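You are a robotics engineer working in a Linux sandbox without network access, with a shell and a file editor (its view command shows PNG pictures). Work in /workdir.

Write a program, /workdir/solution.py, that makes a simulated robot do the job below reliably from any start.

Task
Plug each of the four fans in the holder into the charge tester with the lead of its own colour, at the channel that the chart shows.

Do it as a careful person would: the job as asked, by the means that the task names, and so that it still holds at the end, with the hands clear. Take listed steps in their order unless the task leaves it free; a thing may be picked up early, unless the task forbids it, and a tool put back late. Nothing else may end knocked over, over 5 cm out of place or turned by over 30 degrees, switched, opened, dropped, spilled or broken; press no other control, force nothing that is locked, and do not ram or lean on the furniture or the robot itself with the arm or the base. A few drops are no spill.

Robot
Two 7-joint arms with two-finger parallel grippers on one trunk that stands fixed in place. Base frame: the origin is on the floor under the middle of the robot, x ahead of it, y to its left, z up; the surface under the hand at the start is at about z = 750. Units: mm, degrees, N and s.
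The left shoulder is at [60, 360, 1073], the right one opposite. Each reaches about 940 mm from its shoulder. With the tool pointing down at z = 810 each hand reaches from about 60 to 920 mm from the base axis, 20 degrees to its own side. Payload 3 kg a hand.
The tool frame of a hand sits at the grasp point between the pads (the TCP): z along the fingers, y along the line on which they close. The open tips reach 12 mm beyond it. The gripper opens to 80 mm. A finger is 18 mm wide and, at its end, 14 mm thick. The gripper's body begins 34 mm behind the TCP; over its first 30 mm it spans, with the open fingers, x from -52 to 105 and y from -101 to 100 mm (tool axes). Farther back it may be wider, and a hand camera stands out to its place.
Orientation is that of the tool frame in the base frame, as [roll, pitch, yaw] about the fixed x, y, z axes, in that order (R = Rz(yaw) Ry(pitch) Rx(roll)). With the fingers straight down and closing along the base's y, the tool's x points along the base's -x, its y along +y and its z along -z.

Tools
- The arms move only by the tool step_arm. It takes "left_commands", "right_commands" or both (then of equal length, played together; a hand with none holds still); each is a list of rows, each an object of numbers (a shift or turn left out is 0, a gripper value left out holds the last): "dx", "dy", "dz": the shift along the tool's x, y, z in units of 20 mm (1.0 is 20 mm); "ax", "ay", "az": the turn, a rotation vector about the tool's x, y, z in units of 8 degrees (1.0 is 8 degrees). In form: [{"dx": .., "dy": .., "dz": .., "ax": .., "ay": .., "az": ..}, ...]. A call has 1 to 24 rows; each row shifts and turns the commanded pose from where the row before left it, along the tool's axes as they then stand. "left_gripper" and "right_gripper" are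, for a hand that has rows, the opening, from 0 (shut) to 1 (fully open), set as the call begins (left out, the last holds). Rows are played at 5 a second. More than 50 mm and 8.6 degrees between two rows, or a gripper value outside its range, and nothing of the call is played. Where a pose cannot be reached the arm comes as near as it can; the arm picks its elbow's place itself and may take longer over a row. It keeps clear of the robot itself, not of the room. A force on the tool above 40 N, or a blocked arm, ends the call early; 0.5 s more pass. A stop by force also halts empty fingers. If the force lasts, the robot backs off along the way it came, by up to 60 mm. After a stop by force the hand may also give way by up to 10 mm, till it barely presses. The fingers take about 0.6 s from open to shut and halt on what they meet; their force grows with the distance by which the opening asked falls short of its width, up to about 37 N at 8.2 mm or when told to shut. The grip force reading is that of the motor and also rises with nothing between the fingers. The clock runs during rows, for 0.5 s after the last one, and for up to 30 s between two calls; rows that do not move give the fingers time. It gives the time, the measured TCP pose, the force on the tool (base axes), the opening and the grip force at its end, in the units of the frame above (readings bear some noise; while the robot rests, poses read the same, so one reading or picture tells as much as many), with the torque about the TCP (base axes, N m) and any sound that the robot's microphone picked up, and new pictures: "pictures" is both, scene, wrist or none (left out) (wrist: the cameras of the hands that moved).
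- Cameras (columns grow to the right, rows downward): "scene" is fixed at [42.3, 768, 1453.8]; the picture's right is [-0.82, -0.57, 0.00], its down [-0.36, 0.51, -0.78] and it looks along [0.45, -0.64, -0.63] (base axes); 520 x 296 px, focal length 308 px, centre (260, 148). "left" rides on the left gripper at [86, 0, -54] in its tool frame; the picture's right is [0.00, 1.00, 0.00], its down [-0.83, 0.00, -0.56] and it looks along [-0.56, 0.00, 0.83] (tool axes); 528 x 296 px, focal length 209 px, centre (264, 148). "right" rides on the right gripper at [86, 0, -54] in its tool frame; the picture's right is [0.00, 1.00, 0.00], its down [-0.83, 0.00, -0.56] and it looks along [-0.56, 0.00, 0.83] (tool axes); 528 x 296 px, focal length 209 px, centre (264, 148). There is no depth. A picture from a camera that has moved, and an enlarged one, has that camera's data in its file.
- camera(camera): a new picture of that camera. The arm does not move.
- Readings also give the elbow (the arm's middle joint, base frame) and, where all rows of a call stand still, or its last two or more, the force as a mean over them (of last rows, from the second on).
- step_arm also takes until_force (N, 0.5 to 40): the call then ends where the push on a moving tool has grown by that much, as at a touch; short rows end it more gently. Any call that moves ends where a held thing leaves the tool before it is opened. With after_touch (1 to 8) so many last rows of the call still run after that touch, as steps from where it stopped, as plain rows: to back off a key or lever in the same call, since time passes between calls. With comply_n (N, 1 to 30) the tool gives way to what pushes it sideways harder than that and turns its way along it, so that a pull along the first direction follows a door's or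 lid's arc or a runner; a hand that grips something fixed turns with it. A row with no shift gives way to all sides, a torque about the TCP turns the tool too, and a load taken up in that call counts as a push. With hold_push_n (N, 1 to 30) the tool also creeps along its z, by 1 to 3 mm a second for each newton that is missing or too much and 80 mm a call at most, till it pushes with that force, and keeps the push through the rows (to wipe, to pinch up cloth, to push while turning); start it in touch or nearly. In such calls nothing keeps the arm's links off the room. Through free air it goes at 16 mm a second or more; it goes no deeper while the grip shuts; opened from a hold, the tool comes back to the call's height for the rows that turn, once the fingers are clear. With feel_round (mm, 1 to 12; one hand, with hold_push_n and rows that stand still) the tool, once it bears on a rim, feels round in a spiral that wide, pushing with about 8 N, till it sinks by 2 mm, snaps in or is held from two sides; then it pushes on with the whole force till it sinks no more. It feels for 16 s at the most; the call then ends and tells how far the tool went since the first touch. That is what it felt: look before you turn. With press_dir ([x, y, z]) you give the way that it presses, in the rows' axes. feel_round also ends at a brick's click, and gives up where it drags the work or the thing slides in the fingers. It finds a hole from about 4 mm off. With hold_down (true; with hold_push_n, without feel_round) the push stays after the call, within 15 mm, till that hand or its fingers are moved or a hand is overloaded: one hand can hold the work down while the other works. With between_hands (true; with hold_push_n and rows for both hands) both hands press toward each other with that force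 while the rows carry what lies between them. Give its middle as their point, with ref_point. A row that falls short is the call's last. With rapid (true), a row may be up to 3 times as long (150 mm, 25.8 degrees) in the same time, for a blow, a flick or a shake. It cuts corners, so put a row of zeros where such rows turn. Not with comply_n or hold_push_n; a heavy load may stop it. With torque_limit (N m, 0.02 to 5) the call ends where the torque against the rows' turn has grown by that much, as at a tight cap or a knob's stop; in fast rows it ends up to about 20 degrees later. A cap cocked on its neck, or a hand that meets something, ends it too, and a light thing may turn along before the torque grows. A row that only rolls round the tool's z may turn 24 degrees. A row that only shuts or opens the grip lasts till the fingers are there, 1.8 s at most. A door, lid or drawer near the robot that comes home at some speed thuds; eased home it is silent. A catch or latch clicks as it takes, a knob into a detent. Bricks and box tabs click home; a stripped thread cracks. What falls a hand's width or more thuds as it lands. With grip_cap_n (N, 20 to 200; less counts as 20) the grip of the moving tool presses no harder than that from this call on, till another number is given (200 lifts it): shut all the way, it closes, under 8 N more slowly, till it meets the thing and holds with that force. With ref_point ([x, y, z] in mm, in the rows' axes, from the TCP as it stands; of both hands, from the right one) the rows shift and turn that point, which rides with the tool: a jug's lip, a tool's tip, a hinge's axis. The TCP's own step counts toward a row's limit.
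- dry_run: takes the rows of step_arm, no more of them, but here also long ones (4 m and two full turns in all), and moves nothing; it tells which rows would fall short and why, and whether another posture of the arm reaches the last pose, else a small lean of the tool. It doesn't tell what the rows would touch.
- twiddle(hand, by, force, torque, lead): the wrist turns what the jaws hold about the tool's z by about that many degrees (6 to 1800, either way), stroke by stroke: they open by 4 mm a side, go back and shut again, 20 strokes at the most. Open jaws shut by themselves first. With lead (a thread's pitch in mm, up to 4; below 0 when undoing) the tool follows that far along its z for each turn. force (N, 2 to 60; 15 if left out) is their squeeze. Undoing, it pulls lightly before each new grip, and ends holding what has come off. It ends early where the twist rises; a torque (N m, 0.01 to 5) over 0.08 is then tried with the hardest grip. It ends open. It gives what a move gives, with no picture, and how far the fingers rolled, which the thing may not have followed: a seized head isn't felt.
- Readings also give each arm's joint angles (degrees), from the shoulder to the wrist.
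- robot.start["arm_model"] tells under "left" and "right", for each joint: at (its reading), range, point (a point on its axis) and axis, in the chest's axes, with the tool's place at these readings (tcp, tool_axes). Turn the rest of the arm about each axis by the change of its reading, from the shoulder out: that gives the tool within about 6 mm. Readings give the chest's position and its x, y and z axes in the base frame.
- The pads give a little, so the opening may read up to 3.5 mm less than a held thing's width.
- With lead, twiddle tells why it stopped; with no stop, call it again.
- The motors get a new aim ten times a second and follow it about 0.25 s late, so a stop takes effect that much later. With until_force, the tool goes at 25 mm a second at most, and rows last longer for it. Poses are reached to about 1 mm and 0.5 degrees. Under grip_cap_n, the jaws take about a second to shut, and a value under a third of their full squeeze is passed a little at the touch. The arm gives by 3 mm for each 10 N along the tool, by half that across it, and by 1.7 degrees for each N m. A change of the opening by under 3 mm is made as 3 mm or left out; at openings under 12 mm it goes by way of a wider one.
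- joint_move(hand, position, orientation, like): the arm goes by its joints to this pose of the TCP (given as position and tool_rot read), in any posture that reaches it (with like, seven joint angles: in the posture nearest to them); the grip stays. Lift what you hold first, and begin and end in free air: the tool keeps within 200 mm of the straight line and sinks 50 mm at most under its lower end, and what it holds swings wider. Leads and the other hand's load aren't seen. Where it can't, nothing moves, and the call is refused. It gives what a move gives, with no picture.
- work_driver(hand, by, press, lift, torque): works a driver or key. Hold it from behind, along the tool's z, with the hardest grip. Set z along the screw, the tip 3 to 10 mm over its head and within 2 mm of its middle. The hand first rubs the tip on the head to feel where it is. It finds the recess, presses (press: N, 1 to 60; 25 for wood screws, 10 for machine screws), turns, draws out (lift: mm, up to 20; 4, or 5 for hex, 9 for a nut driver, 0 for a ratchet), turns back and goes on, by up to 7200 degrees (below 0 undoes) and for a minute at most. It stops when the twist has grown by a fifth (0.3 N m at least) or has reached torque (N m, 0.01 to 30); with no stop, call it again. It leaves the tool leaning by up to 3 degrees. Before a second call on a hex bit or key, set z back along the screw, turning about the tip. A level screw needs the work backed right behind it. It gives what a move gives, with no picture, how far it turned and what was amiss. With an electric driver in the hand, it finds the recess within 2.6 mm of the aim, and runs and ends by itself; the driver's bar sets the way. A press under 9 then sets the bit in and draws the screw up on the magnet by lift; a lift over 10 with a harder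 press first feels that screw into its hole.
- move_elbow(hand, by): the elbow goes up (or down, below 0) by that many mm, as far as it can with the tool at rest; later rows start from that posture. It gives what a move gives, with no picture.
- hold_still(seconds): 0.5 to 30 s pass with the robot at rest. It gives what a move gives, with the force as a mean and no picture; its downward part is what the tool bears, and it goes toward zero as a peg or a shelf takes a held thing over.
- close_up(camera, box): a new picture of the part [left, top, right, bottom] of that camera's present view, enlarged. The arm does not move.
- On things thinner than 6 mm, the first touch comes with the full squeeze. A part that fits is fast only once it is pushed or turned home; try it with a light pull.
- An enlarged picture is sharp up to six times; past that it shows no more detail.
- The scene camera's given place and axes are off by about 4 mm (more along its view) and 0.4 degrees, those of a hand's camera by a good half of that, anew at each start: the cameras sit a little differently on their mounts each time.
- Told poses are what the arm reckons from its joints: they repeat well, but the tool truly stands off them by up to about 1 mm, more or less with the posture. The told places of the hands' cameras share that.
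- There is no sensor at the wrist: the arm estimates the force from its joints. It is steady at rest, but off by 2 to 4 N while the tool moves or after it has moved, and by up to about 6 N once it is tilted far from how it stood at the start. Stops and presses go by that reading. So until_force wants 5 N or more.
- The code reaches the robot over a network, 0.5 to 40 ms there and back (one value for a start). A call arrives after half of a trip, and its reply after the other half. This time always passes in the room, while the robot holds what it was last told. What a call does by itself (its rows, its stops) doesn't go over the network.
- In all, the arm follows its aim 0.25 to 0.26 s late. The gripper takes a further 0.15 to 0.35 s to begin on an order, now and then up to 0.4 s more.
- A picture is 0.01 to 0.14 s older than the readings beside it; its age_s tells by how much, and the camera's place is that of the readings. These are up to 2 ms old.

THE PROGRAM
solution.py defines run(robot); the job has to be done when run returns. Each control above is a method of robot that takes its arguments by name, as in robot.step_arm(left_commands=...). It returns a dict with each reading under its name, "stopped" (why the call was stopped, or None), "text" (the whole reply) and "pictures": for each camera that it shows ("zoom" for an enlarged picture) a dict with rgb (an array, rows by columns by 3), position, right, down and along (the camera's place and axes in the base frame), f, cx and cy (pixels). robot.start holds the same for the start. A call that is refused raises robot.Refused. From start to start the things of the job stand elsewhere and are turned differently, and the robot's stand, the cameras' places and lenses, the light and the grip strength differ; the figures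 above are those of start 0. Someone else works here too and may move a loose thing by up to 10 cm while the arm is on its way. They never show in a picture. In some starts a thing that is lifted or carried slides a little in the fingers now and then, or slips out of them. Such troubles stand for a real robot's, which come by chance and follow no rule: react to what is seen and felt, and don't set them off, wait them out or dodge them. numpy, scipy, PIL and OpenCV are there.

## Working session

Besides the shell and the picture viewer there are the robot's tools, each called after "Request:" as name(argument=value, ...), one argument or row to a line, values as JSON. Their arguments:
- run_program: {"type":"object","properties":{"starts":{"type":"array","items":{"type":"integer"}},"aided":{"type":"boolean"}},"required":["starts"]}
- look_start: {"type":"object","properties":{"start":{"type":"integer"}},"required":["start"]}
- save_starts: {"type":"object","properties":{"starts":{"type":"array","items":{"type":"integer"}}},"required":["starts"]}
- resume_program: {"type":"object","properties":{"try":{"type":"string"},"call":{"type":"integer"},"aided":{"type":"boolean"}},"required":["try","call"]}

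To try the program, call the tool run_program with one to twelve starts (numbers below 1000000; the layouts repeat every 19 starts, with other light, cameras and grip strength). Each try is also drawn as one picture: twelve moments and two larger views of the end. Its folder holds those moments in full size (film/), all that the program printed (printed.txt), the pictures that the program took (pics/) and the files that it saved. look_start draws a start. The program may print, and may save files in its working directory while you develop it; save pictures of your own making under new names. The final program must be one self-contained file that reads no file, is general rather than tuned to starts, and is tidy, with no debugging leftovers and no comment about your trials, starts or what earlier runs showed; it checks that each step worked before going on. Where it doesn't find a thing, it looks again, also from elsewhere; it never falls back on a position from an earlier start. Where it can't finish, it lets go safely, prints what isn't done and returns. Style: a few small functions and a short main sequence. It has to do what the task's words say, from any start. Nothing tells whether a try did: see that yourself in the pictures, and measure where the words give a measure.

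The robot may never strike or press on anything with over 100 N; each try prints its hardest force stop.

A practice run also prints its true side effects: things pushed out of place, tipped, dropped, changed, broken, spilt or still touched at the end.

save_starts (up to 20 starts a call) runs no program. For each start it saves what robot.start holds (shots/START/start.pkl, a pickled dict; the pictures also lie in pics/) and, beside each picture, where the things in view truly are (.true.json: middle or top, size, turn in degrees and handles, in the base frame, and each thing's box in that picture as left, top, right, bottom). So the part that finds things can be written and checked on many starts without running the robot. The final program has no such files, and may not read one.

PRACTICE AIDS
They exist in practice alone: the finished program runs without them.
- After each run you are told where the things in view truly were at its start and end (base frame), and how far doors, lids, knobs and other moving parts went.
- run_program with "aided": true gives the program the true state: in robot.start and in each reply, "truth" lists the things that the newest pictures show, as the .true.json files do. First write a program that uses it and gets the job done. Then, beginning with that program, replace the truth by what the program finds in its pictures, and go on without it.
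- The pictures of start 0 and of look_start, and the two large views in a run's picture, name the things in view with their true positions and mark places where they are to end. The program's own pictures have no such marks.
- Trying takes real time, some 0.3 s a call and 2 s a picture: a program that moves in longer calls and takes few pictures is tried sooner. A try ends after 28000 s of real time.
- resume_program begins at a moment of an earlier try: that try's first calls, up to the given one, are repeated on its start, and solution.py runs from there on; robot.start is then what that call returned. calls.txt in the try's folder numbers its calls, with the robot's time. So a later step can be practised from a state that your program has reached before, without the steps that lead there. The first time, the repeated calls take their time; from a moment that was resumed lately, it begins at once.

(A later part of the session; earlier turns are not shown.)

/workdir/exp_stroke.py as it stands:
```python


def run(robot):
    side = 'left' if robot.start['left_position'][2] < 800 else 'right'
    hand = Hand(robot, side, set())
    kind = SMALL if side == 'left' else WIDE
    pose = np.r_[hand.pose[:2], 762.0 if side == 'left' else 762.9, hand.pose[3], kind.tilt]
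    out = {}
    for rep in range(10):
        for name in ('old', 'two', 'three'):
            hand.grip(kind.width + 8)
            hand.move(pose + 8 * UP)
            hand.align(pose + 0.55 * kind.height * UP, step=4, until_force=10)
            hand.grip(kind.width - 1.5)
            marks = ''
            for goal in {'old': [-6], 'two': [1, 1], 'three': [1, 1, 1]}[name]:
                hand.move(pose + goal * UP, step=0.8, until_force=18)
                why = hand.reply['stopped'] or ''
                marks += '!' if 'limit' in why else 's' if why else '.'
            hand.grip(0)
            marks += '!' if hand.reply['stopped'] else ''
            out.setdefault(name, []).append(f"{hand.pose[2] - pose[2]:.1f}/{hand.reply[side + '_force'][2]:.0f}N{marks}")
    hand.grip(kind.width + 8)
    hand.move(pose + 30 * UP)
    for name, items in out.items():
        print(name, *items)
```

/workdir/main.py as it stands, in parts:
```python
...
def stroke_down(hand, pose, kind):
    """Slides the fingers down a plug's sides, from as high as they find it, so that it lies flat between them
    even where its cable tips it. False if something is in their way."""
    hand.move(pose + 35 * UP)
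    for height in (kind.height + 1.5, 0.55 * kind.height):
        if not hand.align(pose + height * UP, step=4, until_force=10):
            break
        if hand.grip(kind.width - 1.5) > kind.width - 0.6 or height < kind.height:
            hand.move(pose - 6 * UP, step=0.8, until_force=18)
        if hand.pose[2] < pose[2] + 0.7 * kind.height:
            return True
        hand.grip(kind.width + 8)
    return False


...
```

Request:
resume_program(
  try="053_start3036",
  call=332,
)

```text
start 3036: the program ran to its end; ended at 1016 s after 233 calls; force stops 6, the hardest at 40 N; side effects: none; picture: runs/059_start3036/film.png
truly, at the start (base frame, mm): white lead middle [411.0, 132.0, 752.0]; wide white plug middle [415.0, -135.0, 754.0], turned -179.0 degrees; pink lead middle [296.0, 111.0, 752.0]; wide pink plug middle [269.0, -155.0, 754.0], turned 174.0 degrees; purple lead middle [472.0, 23.0, 752.0]; small purple plug middle [459.0, 286.0, 754.0], turned 3.0 degrees; wide purple plug middle [486.0, -245.0, 754.0], turned -177.0 degrees; black lead middle [354.0, 54.0, 752.0]; wide black plug middle [320.0, -212.0, 754.0], turned 173.0 degrees; pink test fan middle [598.0, 264.0, 804.0], turned -180.0 degrees; purple test fan middle [598.0, 188.0, 804.0], turned -180.0 degrees; white test fan middle [598.0, 340.0, 804.0], turned -180.0 degrees; black test fan middle [598.0, 112.0, 804.0], turned -180.0 degrees; wiring chart middle [814.0, 84.0, 883.0], turned -89.0 degrees; red tape gun middle [459.0, 574.0, 779.0], turned 10.0 degrees
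truly, at the end (base frame, mm): white lead middle [421.0, 134.0, 768.0]; wide white plug middle [501.0, -73.0, 797.0], turned -90.0 degrees; pink lead middle [334.0, 99.0, 761.0]; small pink plug middle [502.0, 265.0, 796.0], turned -90.0 degrees; wide pink plug middle [270.0, -153.0, 754.0], turned 176.0 degrees; purple lead middle [375.0, 59.0, 768.0]; small purple plug middle [502.0, 188.0, 796.0], turned -90.0 degrees; wide purple plug middle [500.0, -19.0, 797.0], turned -89.0 degrees; black lead middle [327.0, 23.0, 761.0]; small black plug middle [499.0, 113.0, 796.0], turned -92.0 degrees; wide black plug middle [322.0, -204.0, 754.0], turned -176.0 degrees; red tape gun middle [459.0, 574.0, 779.0], turned 10.0 degrees; white test fan middle [598.0, 340.0, 804.0], turned -180.0 degrees; pink test fan middle [598.0, 264.0, 804.0], turned 180.0 degrees; shipping label middle [680.0, 720.0, 825.0], turned -90.0 degrees; black test fan middle [597.0, 112.0, 804.0], turned 180.0 degrees
truly, parts that move: brown carton back wall turns from 90 (shut) to 0 (open) degrees: 178 at the start, 178 to 178 on the way, 178 at the end; brown carton back bottom flap turns from 90 (shut) to 0 (open) degrees: 0 at the start, 0 to 0 on the way, 0 at the end
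old 0.2/0Ns 3.1/0Ns 3.2/0Ns 0.4/-0N! 0.4/0N! 0.3/0Ns 0.3/-1Ns 0.4/-0Ns 0.3/-1N! 0.3/-0Ns
two 1.0/8N.. 0.5/0N.! 0.6/6N.. 1.2/6N.. 0.6/9N.. 3.0/6Ns. 0.8/6N.. 0.6/6N.. 1.3/7N.. 1.2/6N..
three 1.0/8N... 1.0/6N... 0.7/5N... 0.7/7N... 0.8/6N... 0.3/4N... 0.9/8N... 0.3/4N... 0.4/3N... 0.8/6N...
```

```bash
cd /workdir && sed -i "s/for name in ('old', 'two', 'three'):/for name in ('m1', 'm05'):/; s/{'old': \[-6\], 'two': \[1, 1\], 'three': \[1, 1, 1\]}/{'m1': [-1], 'm05': [-0.5]}/; s/range(10)/range(12)/" exp_stroke.py && cat main.py exp_stroke.py > solution.py && python3 -c "import solution" && grep -n "m05" solution.py
```

```text
1185:        for name in ('m1', 'm05'):
1191:            for goal in {'m1': [-1], 'm05': [-0.5]}[name]:
```

Request:
resume_program(
  try="053_start3036",
  call=332,
)

```text
start 3036: the program ran to its end; ended at 903 s after 163 calls; force stops 3, the hardest at 40 N; side effects: none; picture: runs/060_start3036/film.png
truly, at the start (base frame, mm): white lead middle [411.0, 132.0, 752.0]; wide white plug middle [415.0, -135.0, 754.0], turned -179.0 degrees; pink lead middle [296.0, 111.0, 752.0]; wide pink plug middle [269.0, -155.0, 754.0], turned 174.0 degrees; purple lead middle [472.0, 23.0, 752.0]; small purple plug middle [459.0, 286.0, 754.0], turned 3.0 degrees; wide purple plug middle [486.0, -245.0, 754.0], turned -177.0 degrees; black lead middle [354.0, 54.0, 752.0]; wide black plug middle [320.0, -212.0, 754.0], turned 173.0 degrees; pink test fan middle [598.0, 264.0, 804.0], turned -180.0 degrees; purple test fan middle [598.0, 188.0, 804.0], turned -180.0 degrees; white test fan middle [598.0, 340.0, 804.0], turned -180.0 degrees; black test fan middle [598.0, 112.0, 804.0], turned -180.0 degrees; wiring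 chart middle [814.0, 84.0, 883.0], turned -89.0 degrees; red tape gun middle [459.0, 574.0, 779.0], turned 10.0 degrees
truly, at the end (base frame, mm): white lead middle [421.0, 134.0, 768.0]; small white plug middle [501.0, 340.0, 796.0], turned -90.0 degrees; wide white plug middle [501.0, -73.0, 797.0], turned -90.0 degrees; pink lead middle [334.0, 100.0, 761.0]; small pink plug middle [502.0, 265.0, 796.0], turned -90.0 degrees; wide pink plug middle [269.0, -152.0, 754.0], turned 176.0 degrees; purple lead middle [375.0, 59.0, 768.0]; small purple plug middle [502.0, 188.0, 796.0], turned -90.0 degrees; wide purple plug middle [500.0, -19.0, 797.0], turned -90.0 degrees; black lead middle [327.0, 23.0, 761.0]; small black plug middle [499.0, 113.0, 796.0], turned -91.0 degrees; wide black plug middle [322.0, -204.0, 754.0], turned -177.0 degrees; red tape gun middle [459.0, 574.0, 779.0], turned 10.0 degrees; white test fan middle [598.0, 340.0, 804.0], turned -180.0 degrees; pink test fan middle [598.0, 264.0, 804.0], turned 180.0 degrees; shipping label middle [680.0, 720.0, 825.0], turned -90.0 degrees
m1 0.5/6N. 0.6/2N. 1.2/6N. 0.3/3N. 0.6/3N. 1.2/9N. 1.6/6N. 0.9/7N. 0.2/3N. 1.5/7N. 0.4/3N. 0.2/4N.
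m05 2.6/8N. 1.5/6N. 3.0/9N. 3.2/9N. 1.5/5N. 0.6/-0N! 2.3/6N. 3.3/-1Ns 1.9/7N. 3.2/9N. 3.0/10N. 2.0/9N.
```

Request:
resume_program(
  try="052_start3040",
  call=55,
)

```text
start 3040: the program ran to its end; ended at 380 s after 160 calls; force stops 0; side effects: none; picture: runs/061_start3040/film.png
truly, at the start (base frame, mm): white lead middle [447.0, 53.0, 753.0]; small white plug middle [405.0, 312.0, 754.0], turned 8.0 degrees; wide white plug middle [495.0, -208.0, 754.0], turned -170.0 degrees; pink lead middle [401.0, 237.0, 753.0]; small pink plug middle [394.0, 496.0, 754.0], turned -2.0 degrees; wide pink plug middle [391.0, -25.0, 755.0], turned 171.0 degrees; purple lead middle [450.0, 110.0, 752.0]; small purple plug middle [459.0, 374.0, 754.0], turned -2.0 degrees; wide purple plug middle [438.0, -157.0, 754.0], turned 178.0 degrees; black lead middle [381.0, 115.0, 752.0]; small black plug middle [373.0, 376.0, 754.0], turned 3.0 degrees; wide black plug middle [384.0, -150.0, 754.0], turned -178.0 degrees; wiring chart middle [813.0, 127.0, 883.0], turned -90.0 degrees; pink test fan middle [598.0, 314.0, 804.0], turned -180.0 degrees; white test fan middle [598.0, 390.0, 804.0], turned -180.0 degrees; purple test fan middle [598.0, 238.0, 804.0], turned -180.0 degrees
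truly, at the end (base frame, mm): white lead middle [447.0, 53.0, 753.0]; small white plug middle [405.0, 312.0, 754.0], turned 8.0 degrees; wide white plug middle [495.0, -208.0, 754.0], turned -170.0 degrees; pink lead middle [402.0, 237.0, 753.0]; wide pink plug middle [391.0, -26.0, 754.0], turned 170.0 degrees; purple lead middle [450.0, 110.0, 752.0]; small purple plug middle [459.0, 374.0, 754.0], turned -2.0 degrees; wide purple plug middle [438.0, -157.0, 754.0], turned 178.0 degrees; black lead middle [382.0, 116.0, 752.0]; small black plug middle [374.0, 380.0, 754.0], turned 4.0 degrees; wide black plug middle [384.0, -150.0, 754.0], turned -178.0 degrees; white test fan middle [598.0, 390.0, 804.0], turned -180.0 degrees; pink test fan middle [598.0, 314.0, 804.0], turned -180.0 degrees; red tape gun middle [459.0, 624.0, 779.0], turned 10.0 degrees; purple test fan middle [598.0, 238.0, 804.0], turned -180.0 degrees; black test fan middle [598.0, 162.0, 804.0], turned -180.0 degrees
m1 1.8/13N. 2.2/11N. 2.3/11N. 2.2/11N. 2.1/10N. 2.6/10N. 2.0/11N. 2.4/12N. 2.0/11N. 1.8/11N. 2.2/10N. 2.5/11N.
m05 2.9/10N. 2.4/10N. 3.0/12N. 2.5/11N. 2.7/10N. 2.7/10N. 2.5/11N. 2.5/10N. 2.3/10N. 2.6/10N. 2.7/10N. 2.5/11N.
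```

```bash
cd /workdir && sed -i 's/hand.move(pose - 6 \* UP, step=0.8, until_force=18)/hand.move(pose - UP, step=0.8, until_force=18)/' main.py && diff main_v12.py main.py; cp main.py main_v13.py && cp main.py solution.py && python3 -c "import solution"
```

```text
900c900
<             hand.move(pose - 6 * UP, step=0.8, until_force=18)
---
>             hand.move(pose - UP, step=0.8, until_force=18)
```

Request:
run_program(
  starts=[3041,3042,3043,3044,3045,3046,3047,3048,3049,3051],
)

```text
start 3041: the program ran to its end; ended at 750 s after 392 calls; force stops 0; side effects: none; picture: runs/062_start3041/film.png
truly, at the start (base frame, mm): white lead middle [454.0, 154.0, 752.0]; small white plug middle [504.0, 411.0, 754.0], turned -11.0 degrees; wide white plug middle [403.0, -106.0, 754.0], turned 170.0 degrees; pink lead middle [324.0, 8.0, 754.0]; small pink plug middle [309.0, 271.0, 754.0], turned 3.0 degrees; wide pink plug middle [336.0, -258.0, 754.0], turned 178.0 degrees; purple lead middle [452.0, 55.0, 753.0]; small purple plug middle [484.0, 314.0, 754.0], turned -5.0 degrees; wide purple plug middle [421.0, -208.0, 754.0], turned 173.0 degrees; black lead middle [328.0, 12.0, 752.0]; small black plug middle [350.0, 274.0, 754.0], turned -6.0 degrees; wide black plug middle [300.0, -254.0, 754.0], turned 175.0 degrees; white test fan middle [598.0, 340.0, 804.0], turned -180.0 degrees; pink test fan middle [598.0, 264.0, 804.0], turned -180.0 degrees; purple test fan middle [598.0, 188.0, 804.0], turned -180.0 degrees; black test fan middle [598.0, 112.0, 804.0], turned -180.0 degrees
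truly, at the end (base frame, mm): white lead middle [420.0, 135.0, 771.0]; small white plug middle [502.0, 341.0, 796.0], turned -90.0 degrees; wide white plug middle [501.0, -73.0, 797.0], turned -90.0 degrees; pink lead middle [431.0, 41.0, 783.0]; small pink plug middle [502.0, 264.0, 796.0], turned -90.0 degrees; wide pink plug middle [501.0, -181.0, 797.0], turned -90.0 degrees; purple lead middle [379.0, 79.0, 764.0]; small purple plug middle [502.0, 188.0, 796.0], turned -90.0 degrees; wide purple plug middle [501.0, -19.0, 797.0], turned -90.0 degrees; black lead middle [406.0, -35.0, 771.0]; small black plug middle [502.0, 112.0, 796.0], turned -90.0 degrees; wide black plug middle [501.0, -127.0, 797.0], turned -90.0 degrees; red tape gun middle [459.0, 574.0, 779.0], turned 10.0 degrees; white test fan middle [598.0, 340.0, 804.0], turned 180.0 degrees; pink test fan middle [598.0, 264.0, 804.0], turned -180.0 degrees; shipping label middle [680.0, 720.0, 825.0], turned -90.0 degrees

start 3042: the program ran to its end; ended at 859 s after 444 calls; force stops 1, the hardest at 40 N; side effects: none; picture: runs/062_start3042/film.png
truly, at the start (base frame, mm): white lead middle [511.0, 38.0, 752.0]; small white plug middle [508.0, 302.0, 754.0], turned 1.0 degrees; wide white plug middle [513.0, -230.0, 754.0], turned -179.0 degrees; pink lead middle [452.0, 118.0, 752.0]; wide pink plug middle [403.0, -145.0, 754.0], turned 170.0 degrees; purple lead middle [558.0, 102.0, 752.0]; small purple plug middle [563.0, 366.0, 754.0], turned -1.0 degrees; wide purple plug middle [551.0, -165.0, 754.0], turned 179.0 degrees; black lead middle [451.0, 90.0, 753.0]; small black plug middle [429.0, 350.0, 754.0], turned 5.0 degrees; wide black plug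 middle [481.0, -174.0, 754.0], turned -174.0 degrees; pink test fan middle [698.0, 264.0, 804.0], turned -180.0 degrees; purple test fan middle [698.0, 188.0, 804.0], turned -180.0 degrees; white test fan middle [698.0, 340.0, 804.0], turned -180.0 degrees; black test fan middle [698.0, 112.0, 804.0], turned -180.0 degrees
truly, at the end (base frame, mm): white lead middle [528.0, 131.0, 770.0]; small white plug middle [602.0, 340.0, 796.0], turned -90.0 degrees; wide white plug middle [601.0, -73.0, 797.0], turned -90.0 degrees; pink lead middle [535.0, 43.0, 776.0]; small pink plug middle [602.0, 264.0, 796.0], turned -90.0 degrees; wide pink plug middle [601.0, -181.0, 797.0], turned -90.0 degrees; purple lead middle [471.0, 90.0, 767.0]; small purple plug middle [602.0, 188.0, 796.0], turned -90.0 degrees; wide purple plug middle [601.0, -19.0, 797.0], turned -90.0 degrees; black lead middle [506.0, -31.0, 772.0]; small black plug middle [602.0, 112.0, 796.0], turned -90.0 degrees; wide black plug middle [601.0, -127.0, 797.0], turned -90.0 degrees; red tape gun middle [559.0, 574.0, 779.0], turned 10.0 degrees; white test fan middle [698.0, 340.0, 804.0], turned 180.0 degrees; pink test fan middle [698.0, 264.0, 804.0], turned -180.0 degrees

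start 3043: the program ran to its end; ended at 792 s after 413 calls; force stops 0; side effects: none; picture: runs/062_start3043/film.png
truly, at the start (base frame, mm): white lead middle [423.0, 52.0, 752.0]; small white plug middle [431.0, 312.0, 754.0], turned 12.0 degrees; pink lead middle [478.0, 185.0, 752.0]; small pink plug middle [440.0, 444.0, 754.0], turned 8.0 degrees; wide pink plug middle [523.0, -75.0, 754.0], turned -166.0 degrees; purple lead middle [472.0, 131.0, 754.0]; small purple plug middle [470.0, 390.0, 754.0], turned -3.0 degrees; wide purple plug middle [499.0, -129.0, 754.0], turned -168.0 degrees; black lead middle [377.0, 130.0, 752.0]; small black plug middle [404.0, 393.0, 754.0], turned -6.0 degrees; wide black plug middle [348.0, -136.0, 754.0], turned 174.0 degrees; pink test fan middle [648.0, 314.0, 804.0], turned -180.0 degrees; white test fan middle [648.0, 390.0, 804.0], turned -180.0 degrees; purple test fan middle [648.0, 238.0, 804.0], turned -180.0 degrees; black test fan middle [648.0, 162.0, 804.0], turned -180.0 degrees; red tape gun middle [509.0, 624.0, 779.0], turned 10.0 degrees
truly, at the end (base frame, mm): white lead middle [477.0, 186.0, 768.0]; small white plug middle [552.0, 390.0, 796.0], turned -90.0 degrees; wide white plug middle [551.0, -23.0, 797.0], turned -90.0 degrees; pink lead middle [486.0, 93.0, 773.0]; small pink plug middle [551.0, 314.0, 796.0], turned -89.0 degrees; wide pink plug middle [551.0, -131.0, 797.0], turned -90.0 degrees; purple lead middle [418.0, 133.0, 770.0]; small purple plug middle [552.0, 239.0, 796.0], turned -90.0 degrees; wide purple plug middle [550.0, 31.0, 797.0], turned -90.0 degrees; black lead middle [422.0, 42.0, 770.0]; small black plug middle [552.0, 162.0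, 796.0], turned -90.0 degrees; wide black plug middle [550.0, -77.0, 797.0], turned -90.0 degrees; red tape gun middle [509.0, 624.0, 779.0], turned 10.0 degrees; white test fan middle [648.0, 390.0, 804.0], turned 180.0 degrees; pink test fan middle [648.0, 314.0, 804.0], turned -180.0 degrees; purple test fan middle [648.0, 238.0, 804.0], turned 180.0 degrees

start 3044: the program ran to its end; ended at 925 s after 474 calls; force stops 1, the hardest at 40 N; side effects: none; picture: runs/062_start3044/film.png
truly, at the start (base frame, mm): white lead middle [464.0, 54.0, 752.0]; small white plug middle [428.0, 311.0, 754.0], turned 3.0 degrees; wide white plug middle [509.0, -206.0, 754.0], turned -170.0 degrees; pink lead middle [270.0, 121.0, 752.0]; wide pink plug middle [264.0, -144.0, 754.0], turned 178.0 degrees; purple lead middle [444.0, 127.0, 753.0]; small purple plug middle [444.0, 384.0, 754.0], turned 7.0 degrees; wide purple plug middle [455.0, -135.0, 754.0], turned -177.0 degrees; black lead middle [274.0, 52.0, 753.0]; wide black plug middle [293.0, -207.0, 754.0], turned -178.0 degrees; pink test fan middle [598.0, 314.0, 804.0], turned -180.0 degrees; white test fan middle [598.0, 390.0, 804.0], turned -180.0 degrees; purple test fan middle [598.0, 238.0, 804.0], turned -180.0 degrees; black test fan middle [598.0, 162.0, 804.0], turned -180.0 degrees; red tape gun middle [459.0, 624.0, 779.0], turned 10.0 degrees
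truly, at the end (base frame, mm): white lead middle [422.0, 184.0, 769.0]; small white plug middle [502.0, 391.0, 796.0], turned -90.0 degrees; wide white plug middle [500.0, -23.0, 797.0], turned -90.0 degrees; pink lead middle [432.0, 93.0, 787.0]; small pink plug middle [502.0, 314.0, 796.0], turned -89.0 degrees; wide pink plug middle [501.0, -131.0, 797.0], turned -90.0 degrees; purple lead middle [399.0, 133.0, 767.0]; small purple plug middle [502.0, 238.0, 797.0], turned -90.0 degrees; wide purple plug middle [500.0, 31.0, 797.0], turned -90.0 degrees; black lead middle [372.0, 45.0, 769.0]; small black plug middle [502.0, 162.0, 796.0], turned -90.0 degrees; wide black plug middle [501.0, -77.0, 797.0], turned -90.0 degrees; white test fan middle [598.0, 390.0, 804.0], turned 180.0 degrees; red tape gun middle [459.0, 624.0, 779.0], turned 10.0 degrees; pink test fan middle [598.0, 314.0, 804.0], turned -180.0 degrees; purple test fan middle [598.0, 238.0, 804.0], turned 180.0 degrees

start 3045: the program ran to its end; ended at 861 s after 448 calls; force stops 0; side effects: none; picture: runs/062_start3045/film.png
truly, at the start (base frame, mm): white lead middle [423.0, 10.0, 752.0]; small white plug middle [423.0, 274.0, 754.0], turned 0.0 degrees; wide white plug middle [422.0, -257.0, 754.0], turned 180.0 degrees; pink lead middle [320.0, 83.0, 752.0]; wide pink plug middle [300.0, -184.0, 754.0], turned 176.0 degrees; purple lead middle [474.0, 16.0, 752.0]; small purple plug middle [472.0, 280.0, 754.0], turned 0.0 degrees; wide purple plug middle [476.0, -252.0, 754.0], turned -180.0 degrees; black lead middle [380.0, 97.0, 752.0]; small black plug middle [409.0, 359.0, 754.0], turned -6.0 degrees; wide black plug middle [350.0, -169.0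, 754.0], turned 174.0 degrees; pink test fan middle [598.0, 214.0, 804.0], turned -180.0 degrees; white test fan middle [598.0, 290.0, 804.0], turned -180.0 degrees; purple test fan middle [598.0, 138.0, 804.0], turned -180.0 degrees; black test fan middle [598.0, 62.0, 804.0], turned -180.0 degrees; red tape gun middle [459.0, 524.0, 779.0], turned 10.0 degrees
truly, at the end (base frame, mm): white lead middle [422.0, 84.0, 768.0]; small white plug middle [502.0, 290.0, 796.0], turned -90.0 degrees; wide white plug middle [501.0, -123.0, 797.0], turned -90.0 degrees; pink lead middle [429.0, -6.0, 779.0]; small pink plug middle [502.0, 213.0, 796.0], turned -89.0 degrees; wide pink plug middle [501.0, -231.0, 797.0], turned -90.0 degrees; purple lead middle [383.0, 2.0, 765.0]; small purple plug middle [502.0, 138.0, 796.0], turned -90.0 degrees; wide purple plug middle [501.0, -69.0, 797.0], turned -90.0 degrees; black lead middle [403.0, -38.0, 771.0]; small black plug middle [502.0, 62.0, 797.0], turned -90.0 degrees; wide black plug middle [501.0, -177.0, 797.0], turned -90.0 degrees; red tape gun middle [459.0, 524.0, 779.0], turned 10.0 degrees; white test fan middle [598.0, 291.0, 804.0], turned -180.0 degrees; shipping label middle [680.0, 670.0, 825.0], turned -90.0 degrees; pink test fan middle [598.0, 214.0, 804.0], turned -180.0 degrees
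A plug slipped out of the left hand.

start 3046: the program ran to its end; ended at 919 s after 477 calls; force stops 2, the hardest at 40 N; side effects: none; picture: runs/062_start3046/film.png
truly, at the start (base frame, mm): white lead middle [455.0, 8.0, 752.0]; small white plug middle [484.0, 262.0, 754.0], turned 9.0 degrees; wide white plug middle [404.0, -251.0, 754.0], turned 172.0 degrees; pink lead middle [290.0, 76.0, 752.0]; wide pink plug middle [291.0, -192.0, 754.0], turned -180.0 degrees; purple lead middle [450.0, 106.0, 753.0]; small purple plug middle [447.0, 365.0, 754.0], turned 0.0 degrees; wide purple plug middle [454.0, -157.0, 754.0], turned -175.0 degrees; black lead middle [372.0, 111.0, 752.0]; wide black plug middle [373.0, -156.0, 754.0], turned -180.0 degrees; pink test fan middle [598.0, 264.0, 804.0], turned -180.0 degrees; white test fan middle [598.0, 340.0, 804.0], turned -180.0 degrees; purple test fan middle [598.0, 188.0, 804.0], turned -180.0 degrees; black test fan middle [598.0, 112.0, 804.0], turned -180.0 degrees; wiring chart middle [811.0, -47.0, 883.0], turned -91.0 degrees; red tape gun middle [459.0, 574.0, 779.0], turned 10.0 degrees
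truly, at the end (base frame, mm): white lead middle [426.0, 129.0, 769.0]; small white plug middle [502.0, 340.0, 796.0], turned -89.0 degrees; wide white plug middle [500.0, -73.0, 797.0], turned -90.0 degrees; pink lead middle [434.0, 43.0, 787.0]; small pink plug middle [502.0, 263.0, 796.0], turned -89.0 degrees; wide pink plug middle [500.0, -181.0, 797.0], turned -90.0 degrees; purple lead middle [396.0, 132.0, 768.0]; small purple plug middle [502.0, 188.0, 796.0], turned -90.0 degrees; wide purple plug middle [500.0, -19.0, 797.0], turned -90.0 degrees; black lead middle [373.0, 0.0, 768.0]; small black plug middle [502.0, 112.0, 796.0], turned -90.0 degrees; wide black plug middle [500.0, -127.0, 797.0], turned -90.0 degrees; red tape gun middle [459.0, 574.0, 779.0], turned 10.0 degrees; white test fan middle [598.0, 340.0, 804.0], turned -180.0 degrees; pink test fan middle [598.0, 264.0, 804.0], turned -180.0 degrees; shipping label middle [680.0, 720.0, 825.0], turned -90.0 degrees

start 3047: the program ran to its end; ended at 921 s after 457 calls; force stops 0; side effects: none; picture: runs/062_start3047/film.png
truly, at the start (base frame, mm): white lead middle [444.0, 71.0, 752.0]; small white plug middle [431.0, 332.0, 754.0], turned 2.0 degrees; wide white plug middle [456.0, -192.0, 754.0], turned -177.0 degrees; pink lead middle [325.0, 60.0, 752.0]; wide pink plug middle [375.0, -204.0, 754.0], turned -169.0 degrees; purple lead middle [436.0, 132.0, 753.0]; small purple plug middle [458.0, 393.0, 754.0], turned -2.0 degrees; wide purple plug middle [434.0, -131.0, 754.0], turned -170.0 degrees; black lead middle [360.0, 167.0, 752.0]; wide black plug middle [373.0, -97.0, 754.0], turned -168.0 degrees; white test fan middle [598.0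, 390.0, 804.0], turned -180.0 degrees; pink test fan middle [598.0, 314.0, 804.0], turned -180.0 degrees; purple test fan middle [598.0, 238.0, 804.0], turned -180.0 degrees; black test fan middle [598.0, 162.0, 804.0], turned -180.0 degrees; red tape gun middle [459.0, 624.0, 779.0], turned 10.0 degrees
truly, at the end (base frame, mm): white lead middle [419.0, 186.0, 774.0]; small white plug middle [502.0, 391.0, 796.0], turned -90.0 degrees; wide white plug middle [500.0, -23.0, 797.0], turned -90.0 degrees; pink lead middle [432.0, 93.0, 789.0]; small pink plug middle [502.0, 313.0, 796.0], turned -89.0 degrees; wide pink plug middle [501.0, -131.0, 797.0], turned -90.0 degrees; purple lead middle [380.0, 145.0, 766.0]; small purple plug middle [502.0, 238.0, 796.0], turned -90.0 degrees; wide purple plug middle [501.0, 31.0, 797.0], turned -90.0 degrees; black lead middle [378.0, 64.0, 768.0]; small black plug middle [502.0, 162.0, 796.0], turned -90.0 degrees; wide black plug middle [501.0, -77.0, 797.0], turned -90.0 degrees; white test fan middle [598.0, 390.0, 804.0], turned 180.0 degrees; red tape gun middle [459.0, 624.0, 779.0], turned 10.0 degrees; pink test fan middle [598.0, 314.0, 804.0], turned -180.0 degrees; purple test fan middle [598.0, 238.0, 804.0], turned 180.0 degrees

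start 3048: the program ran to its end; ended at 876 s after 446 calls; force stops 2, the hardest at 40 N; side effects: none; picture: runs/062_start3048/film.png
truly, at the start (base frame, mm): white lead middle [410.0, 25.0, 753.0]; small white plug middle [393.0, 283.0, 754.0], turned 8.0 degrees; wide white plug middle [412.0, -237.0, 754.0], turned -175.0 degrees; pink lead middle [413.0, 152.0, 752.0]; small pink plug middle [390.0, 411.0, 754.0], turned 10.0 degrees; wide pink plug middle [431.0, -111.0, 754.0], turned -178.0 degrees; purple lead middle [467.0, 20.0, 752.0]; small purple plug middle [447.0, 283.0, 754.0], turned 4.0 degrees; wide purple plug middle [486.0, -247.0, 754.0], turned -176.0 degrees; black lead middle [321.0, 90.0, 752.0]; small black plug middle [277.0, 350.0, 754.0], turned 10.0 degrees; wide black plug middle [366.0, -174.0, 754.0], turned -170.0 degrees; pink test fan middle [598.0, 264.0, 804.0], turned -180.0 degrees; white test fan middle [598.0, 340.0, 804.0], turned -180.0 degrees; purple test fan middle [598.0, 188.0, 804.0], turned -180.0 degrees; black test fan middle [598.0, 112.0, 804.0], turned -180.0 degrees
truly, at the end (base frame, mm): white lead middle [432.0, 132.0, 769.0]; small white plug middle [502.0, 341.0, 796.0], turned -90.0 degrees; wide white plug middle [501.0, -73.0, 796.0], turned -90.0 degrees; pink lead middle [444.0, 48.0, 780.0]; small pink plug middle [502.0, 264.0, 796.0], turned -90.0 degrees; wide pink plug middle [501.0, -181.0, 797.0], turned -90.0 degrees; purple lead middle [380.0, 101.0, 769.0]; small purple plug middle [502.0, 188.0, 796.0], turned -90.0 degrees; wide purple plug middle [500.0, -19.0, 797.0], turned -90.0 degrees; black lead middle [372.0, -6.0, 769.0]; small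 black plug middle [502.0, 112.0, 796.0], turned -90.0 degrees; wide black plug middle [501.0, -127.0, 797.0], turned -90.0 degrees; red tape gun middle [459.0, 574.0, 779.0], turned 10.0 degrees; white test fan middle [598.0, 341.0, 804.0], turned 180.0 degrees; pink test fan middle [598.0, 264.0, 804.0], turned -180.0 degrees; shipping label middle [680.0, 720.0, 825.0], turned -90.0 degrees

start 3049: the program ran to its end; ended at 834 s after 417 calls; force stops 0; side effects: none; picture: runs/062_start3049/film.png
truly, at the start (base frame, mm): white lead middle [452.0, 151.0, 752.0]; small white plug middle [480.0, 413.0, 754.0], turned -5.0 degrees; wide white plug middle [424.0, -114.0, 754.0], turned 174.0 degrees; pink lead middle [276.0, 10.0, 752.0]; small pink plug middle [261.0, 273.0, 754.0], turned 3.0 degrees; wide pink plug middle [291.0, -258.0, 754.0], turned -177.0 degrees; purple lead middle [475.0, 38.0, 752.0]; small purple plug middle [488.0, 302.0, 754.0], turned -4.0 degrees; wide purple plug middle [465.0, -230.0, 754.0], turned 179.0 degrees; black lead middle [365.0, 26.0, 752.0]; small black plug middle [367.0, 290.0, 754.0], turned 0.0 degrees; wide black plug middle [362.0, -241.0, 754.0], turned 180.0 degrees; pink test fan middle [598.0, 264.0, 804.0], turned -180.0 degrees; white test fan middle [598.0, 340.0, 804.0], turned -180.0 degrees; purple test fan middle [598.0, 188.0, 804.0], turned -180.0 degrees; black test fan middle [598.0, 112.0, 804.0], turned -180.0 degrees
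truly, at the end (base frame, mm): white lead middle [421.0, 134.0, 768.0]; small white plug middle [502.0, 340.0, 796.0], turned -90.0 degrees; wide white plug middle [501.0, -73.0, 797.0], turned -90.0 degrees; pink lead middle [433.0, 44.0, 789.0]; small pink plug middle [502.0, 264.0, 796.0], turned -89.0 degrees; wide pink plug middle [500.0, -181.0, 797.0], turned -90.0 degrees; purple lead middle [371.0, 91.0, 767.0]; small purple plug middle [502.0, 188.0, 796.0], turned -90.0 degrees; wide purple plug middle [501.0, -19.0, 796.0], turned -90.0 degrees; black lead middle [373.0, 0.0, 768.0]; small black plug middle [502.0, 112.0, 796.0], turned -90.0 degrees; wide black plug middle [501.0, -127.0, 797.0], turned -90.0 degrees; red tape gun middle [459.0, 574.0, 779.0], turned 10.0 degrees; white test fan middle [598.0, 341.0, 804.0], turned -180.0 degrees; pink test fan middle [598.0, 264.0, 804.0], turned -180.0 degrees; shipping label middle [680.0, 720.0, 825.0], turned -90.0 degrees

start 3051: the program ran to its end; ended at 806 s after 413 calls; force stops 0; side effects: none; picture: runs/062_start3051/film.png
truly, at the start (base frame, mm): white lead middle [524.0, 8.0, 753.0]; small white plug middle [499.0, 271.0, 754.0], turned 3.0 degrees; wide white plug middle [547.0, -259.0, 754.0], turned -175.0 degrees; pink lead middle [403.0, 26.0, 752.0]; wide pink plug middle [399.0, -241.0, 754.0], turned 179.0 degrees; purple lead middle [564.0, 122.0, 752.0]; small purple plug middle [565.0, 386.0, 754.0], turned 0.0 degrees; wide purple plug middle [562.0, -146.0, 754.0], turned 180.0 degrees; black lead middle [499.0, 106.0, 752.0]; small black plug middle [528.0, 367.0, 754.0], turned -3.0 degrees; wide black plug middle [470.0, -160.0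, 754.0], turned 174.0 degrees; white test fan middle [698.0, 340.0, 804.0], turned -180.0 degrees; pink test fan middle [698.0, 264.0, 804.0], turned -180.0 degrees; purple test fan middle [698.0, 188.0, 804.0], turned -180.0 degrees; black test fan middle [698.0, 112.0, 804.0], turned -180.0 degrees; red tape gun middle [559.0, 574.0, 779.0], turned 10.0 degrees
truly, at the end (base frame, mm): white lead middle [525.0, 133.0, 768.0]; small white plug middle [602.0, 340.0, 796.0], turned -90.0 degrees; wide white plug middle [600.0, -73.0, 797.0], turned -90.0 degrees; pink lead middle [531.0, 43.0, 775.0]; small pink plug middle [602.0, 263.0, 796.0], turned -89.0 degrees; wide pink plug middle [601.0, -181.0, 797.0], turned -90.0 degrees; purple lead middle [472.0, 88.0, 770.0]; small purple plug middle [602.0, 188.0, 796.0], turned -90.0 degrees; wide purple plug middle [600.0, -19.0, 797.0], turned -90.0 degrees; black lead middle [496.0, 30.0, 770.0]; small black plug middle [602.0, 112.0, 796.0], turned -90.0 degrees; wide black plug middle [601.0, -127.0, 797.0], turned -90.0 degrees; red tape gun middle [559.0, 574.0, 779.0], turned 10.0 degrees; white test fan middle [698.0, 340.0, 804.0], turned 180.0 degrees; pink test fan middle [698.0, 264.0, 804.0], turned -180.0 degrees
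```

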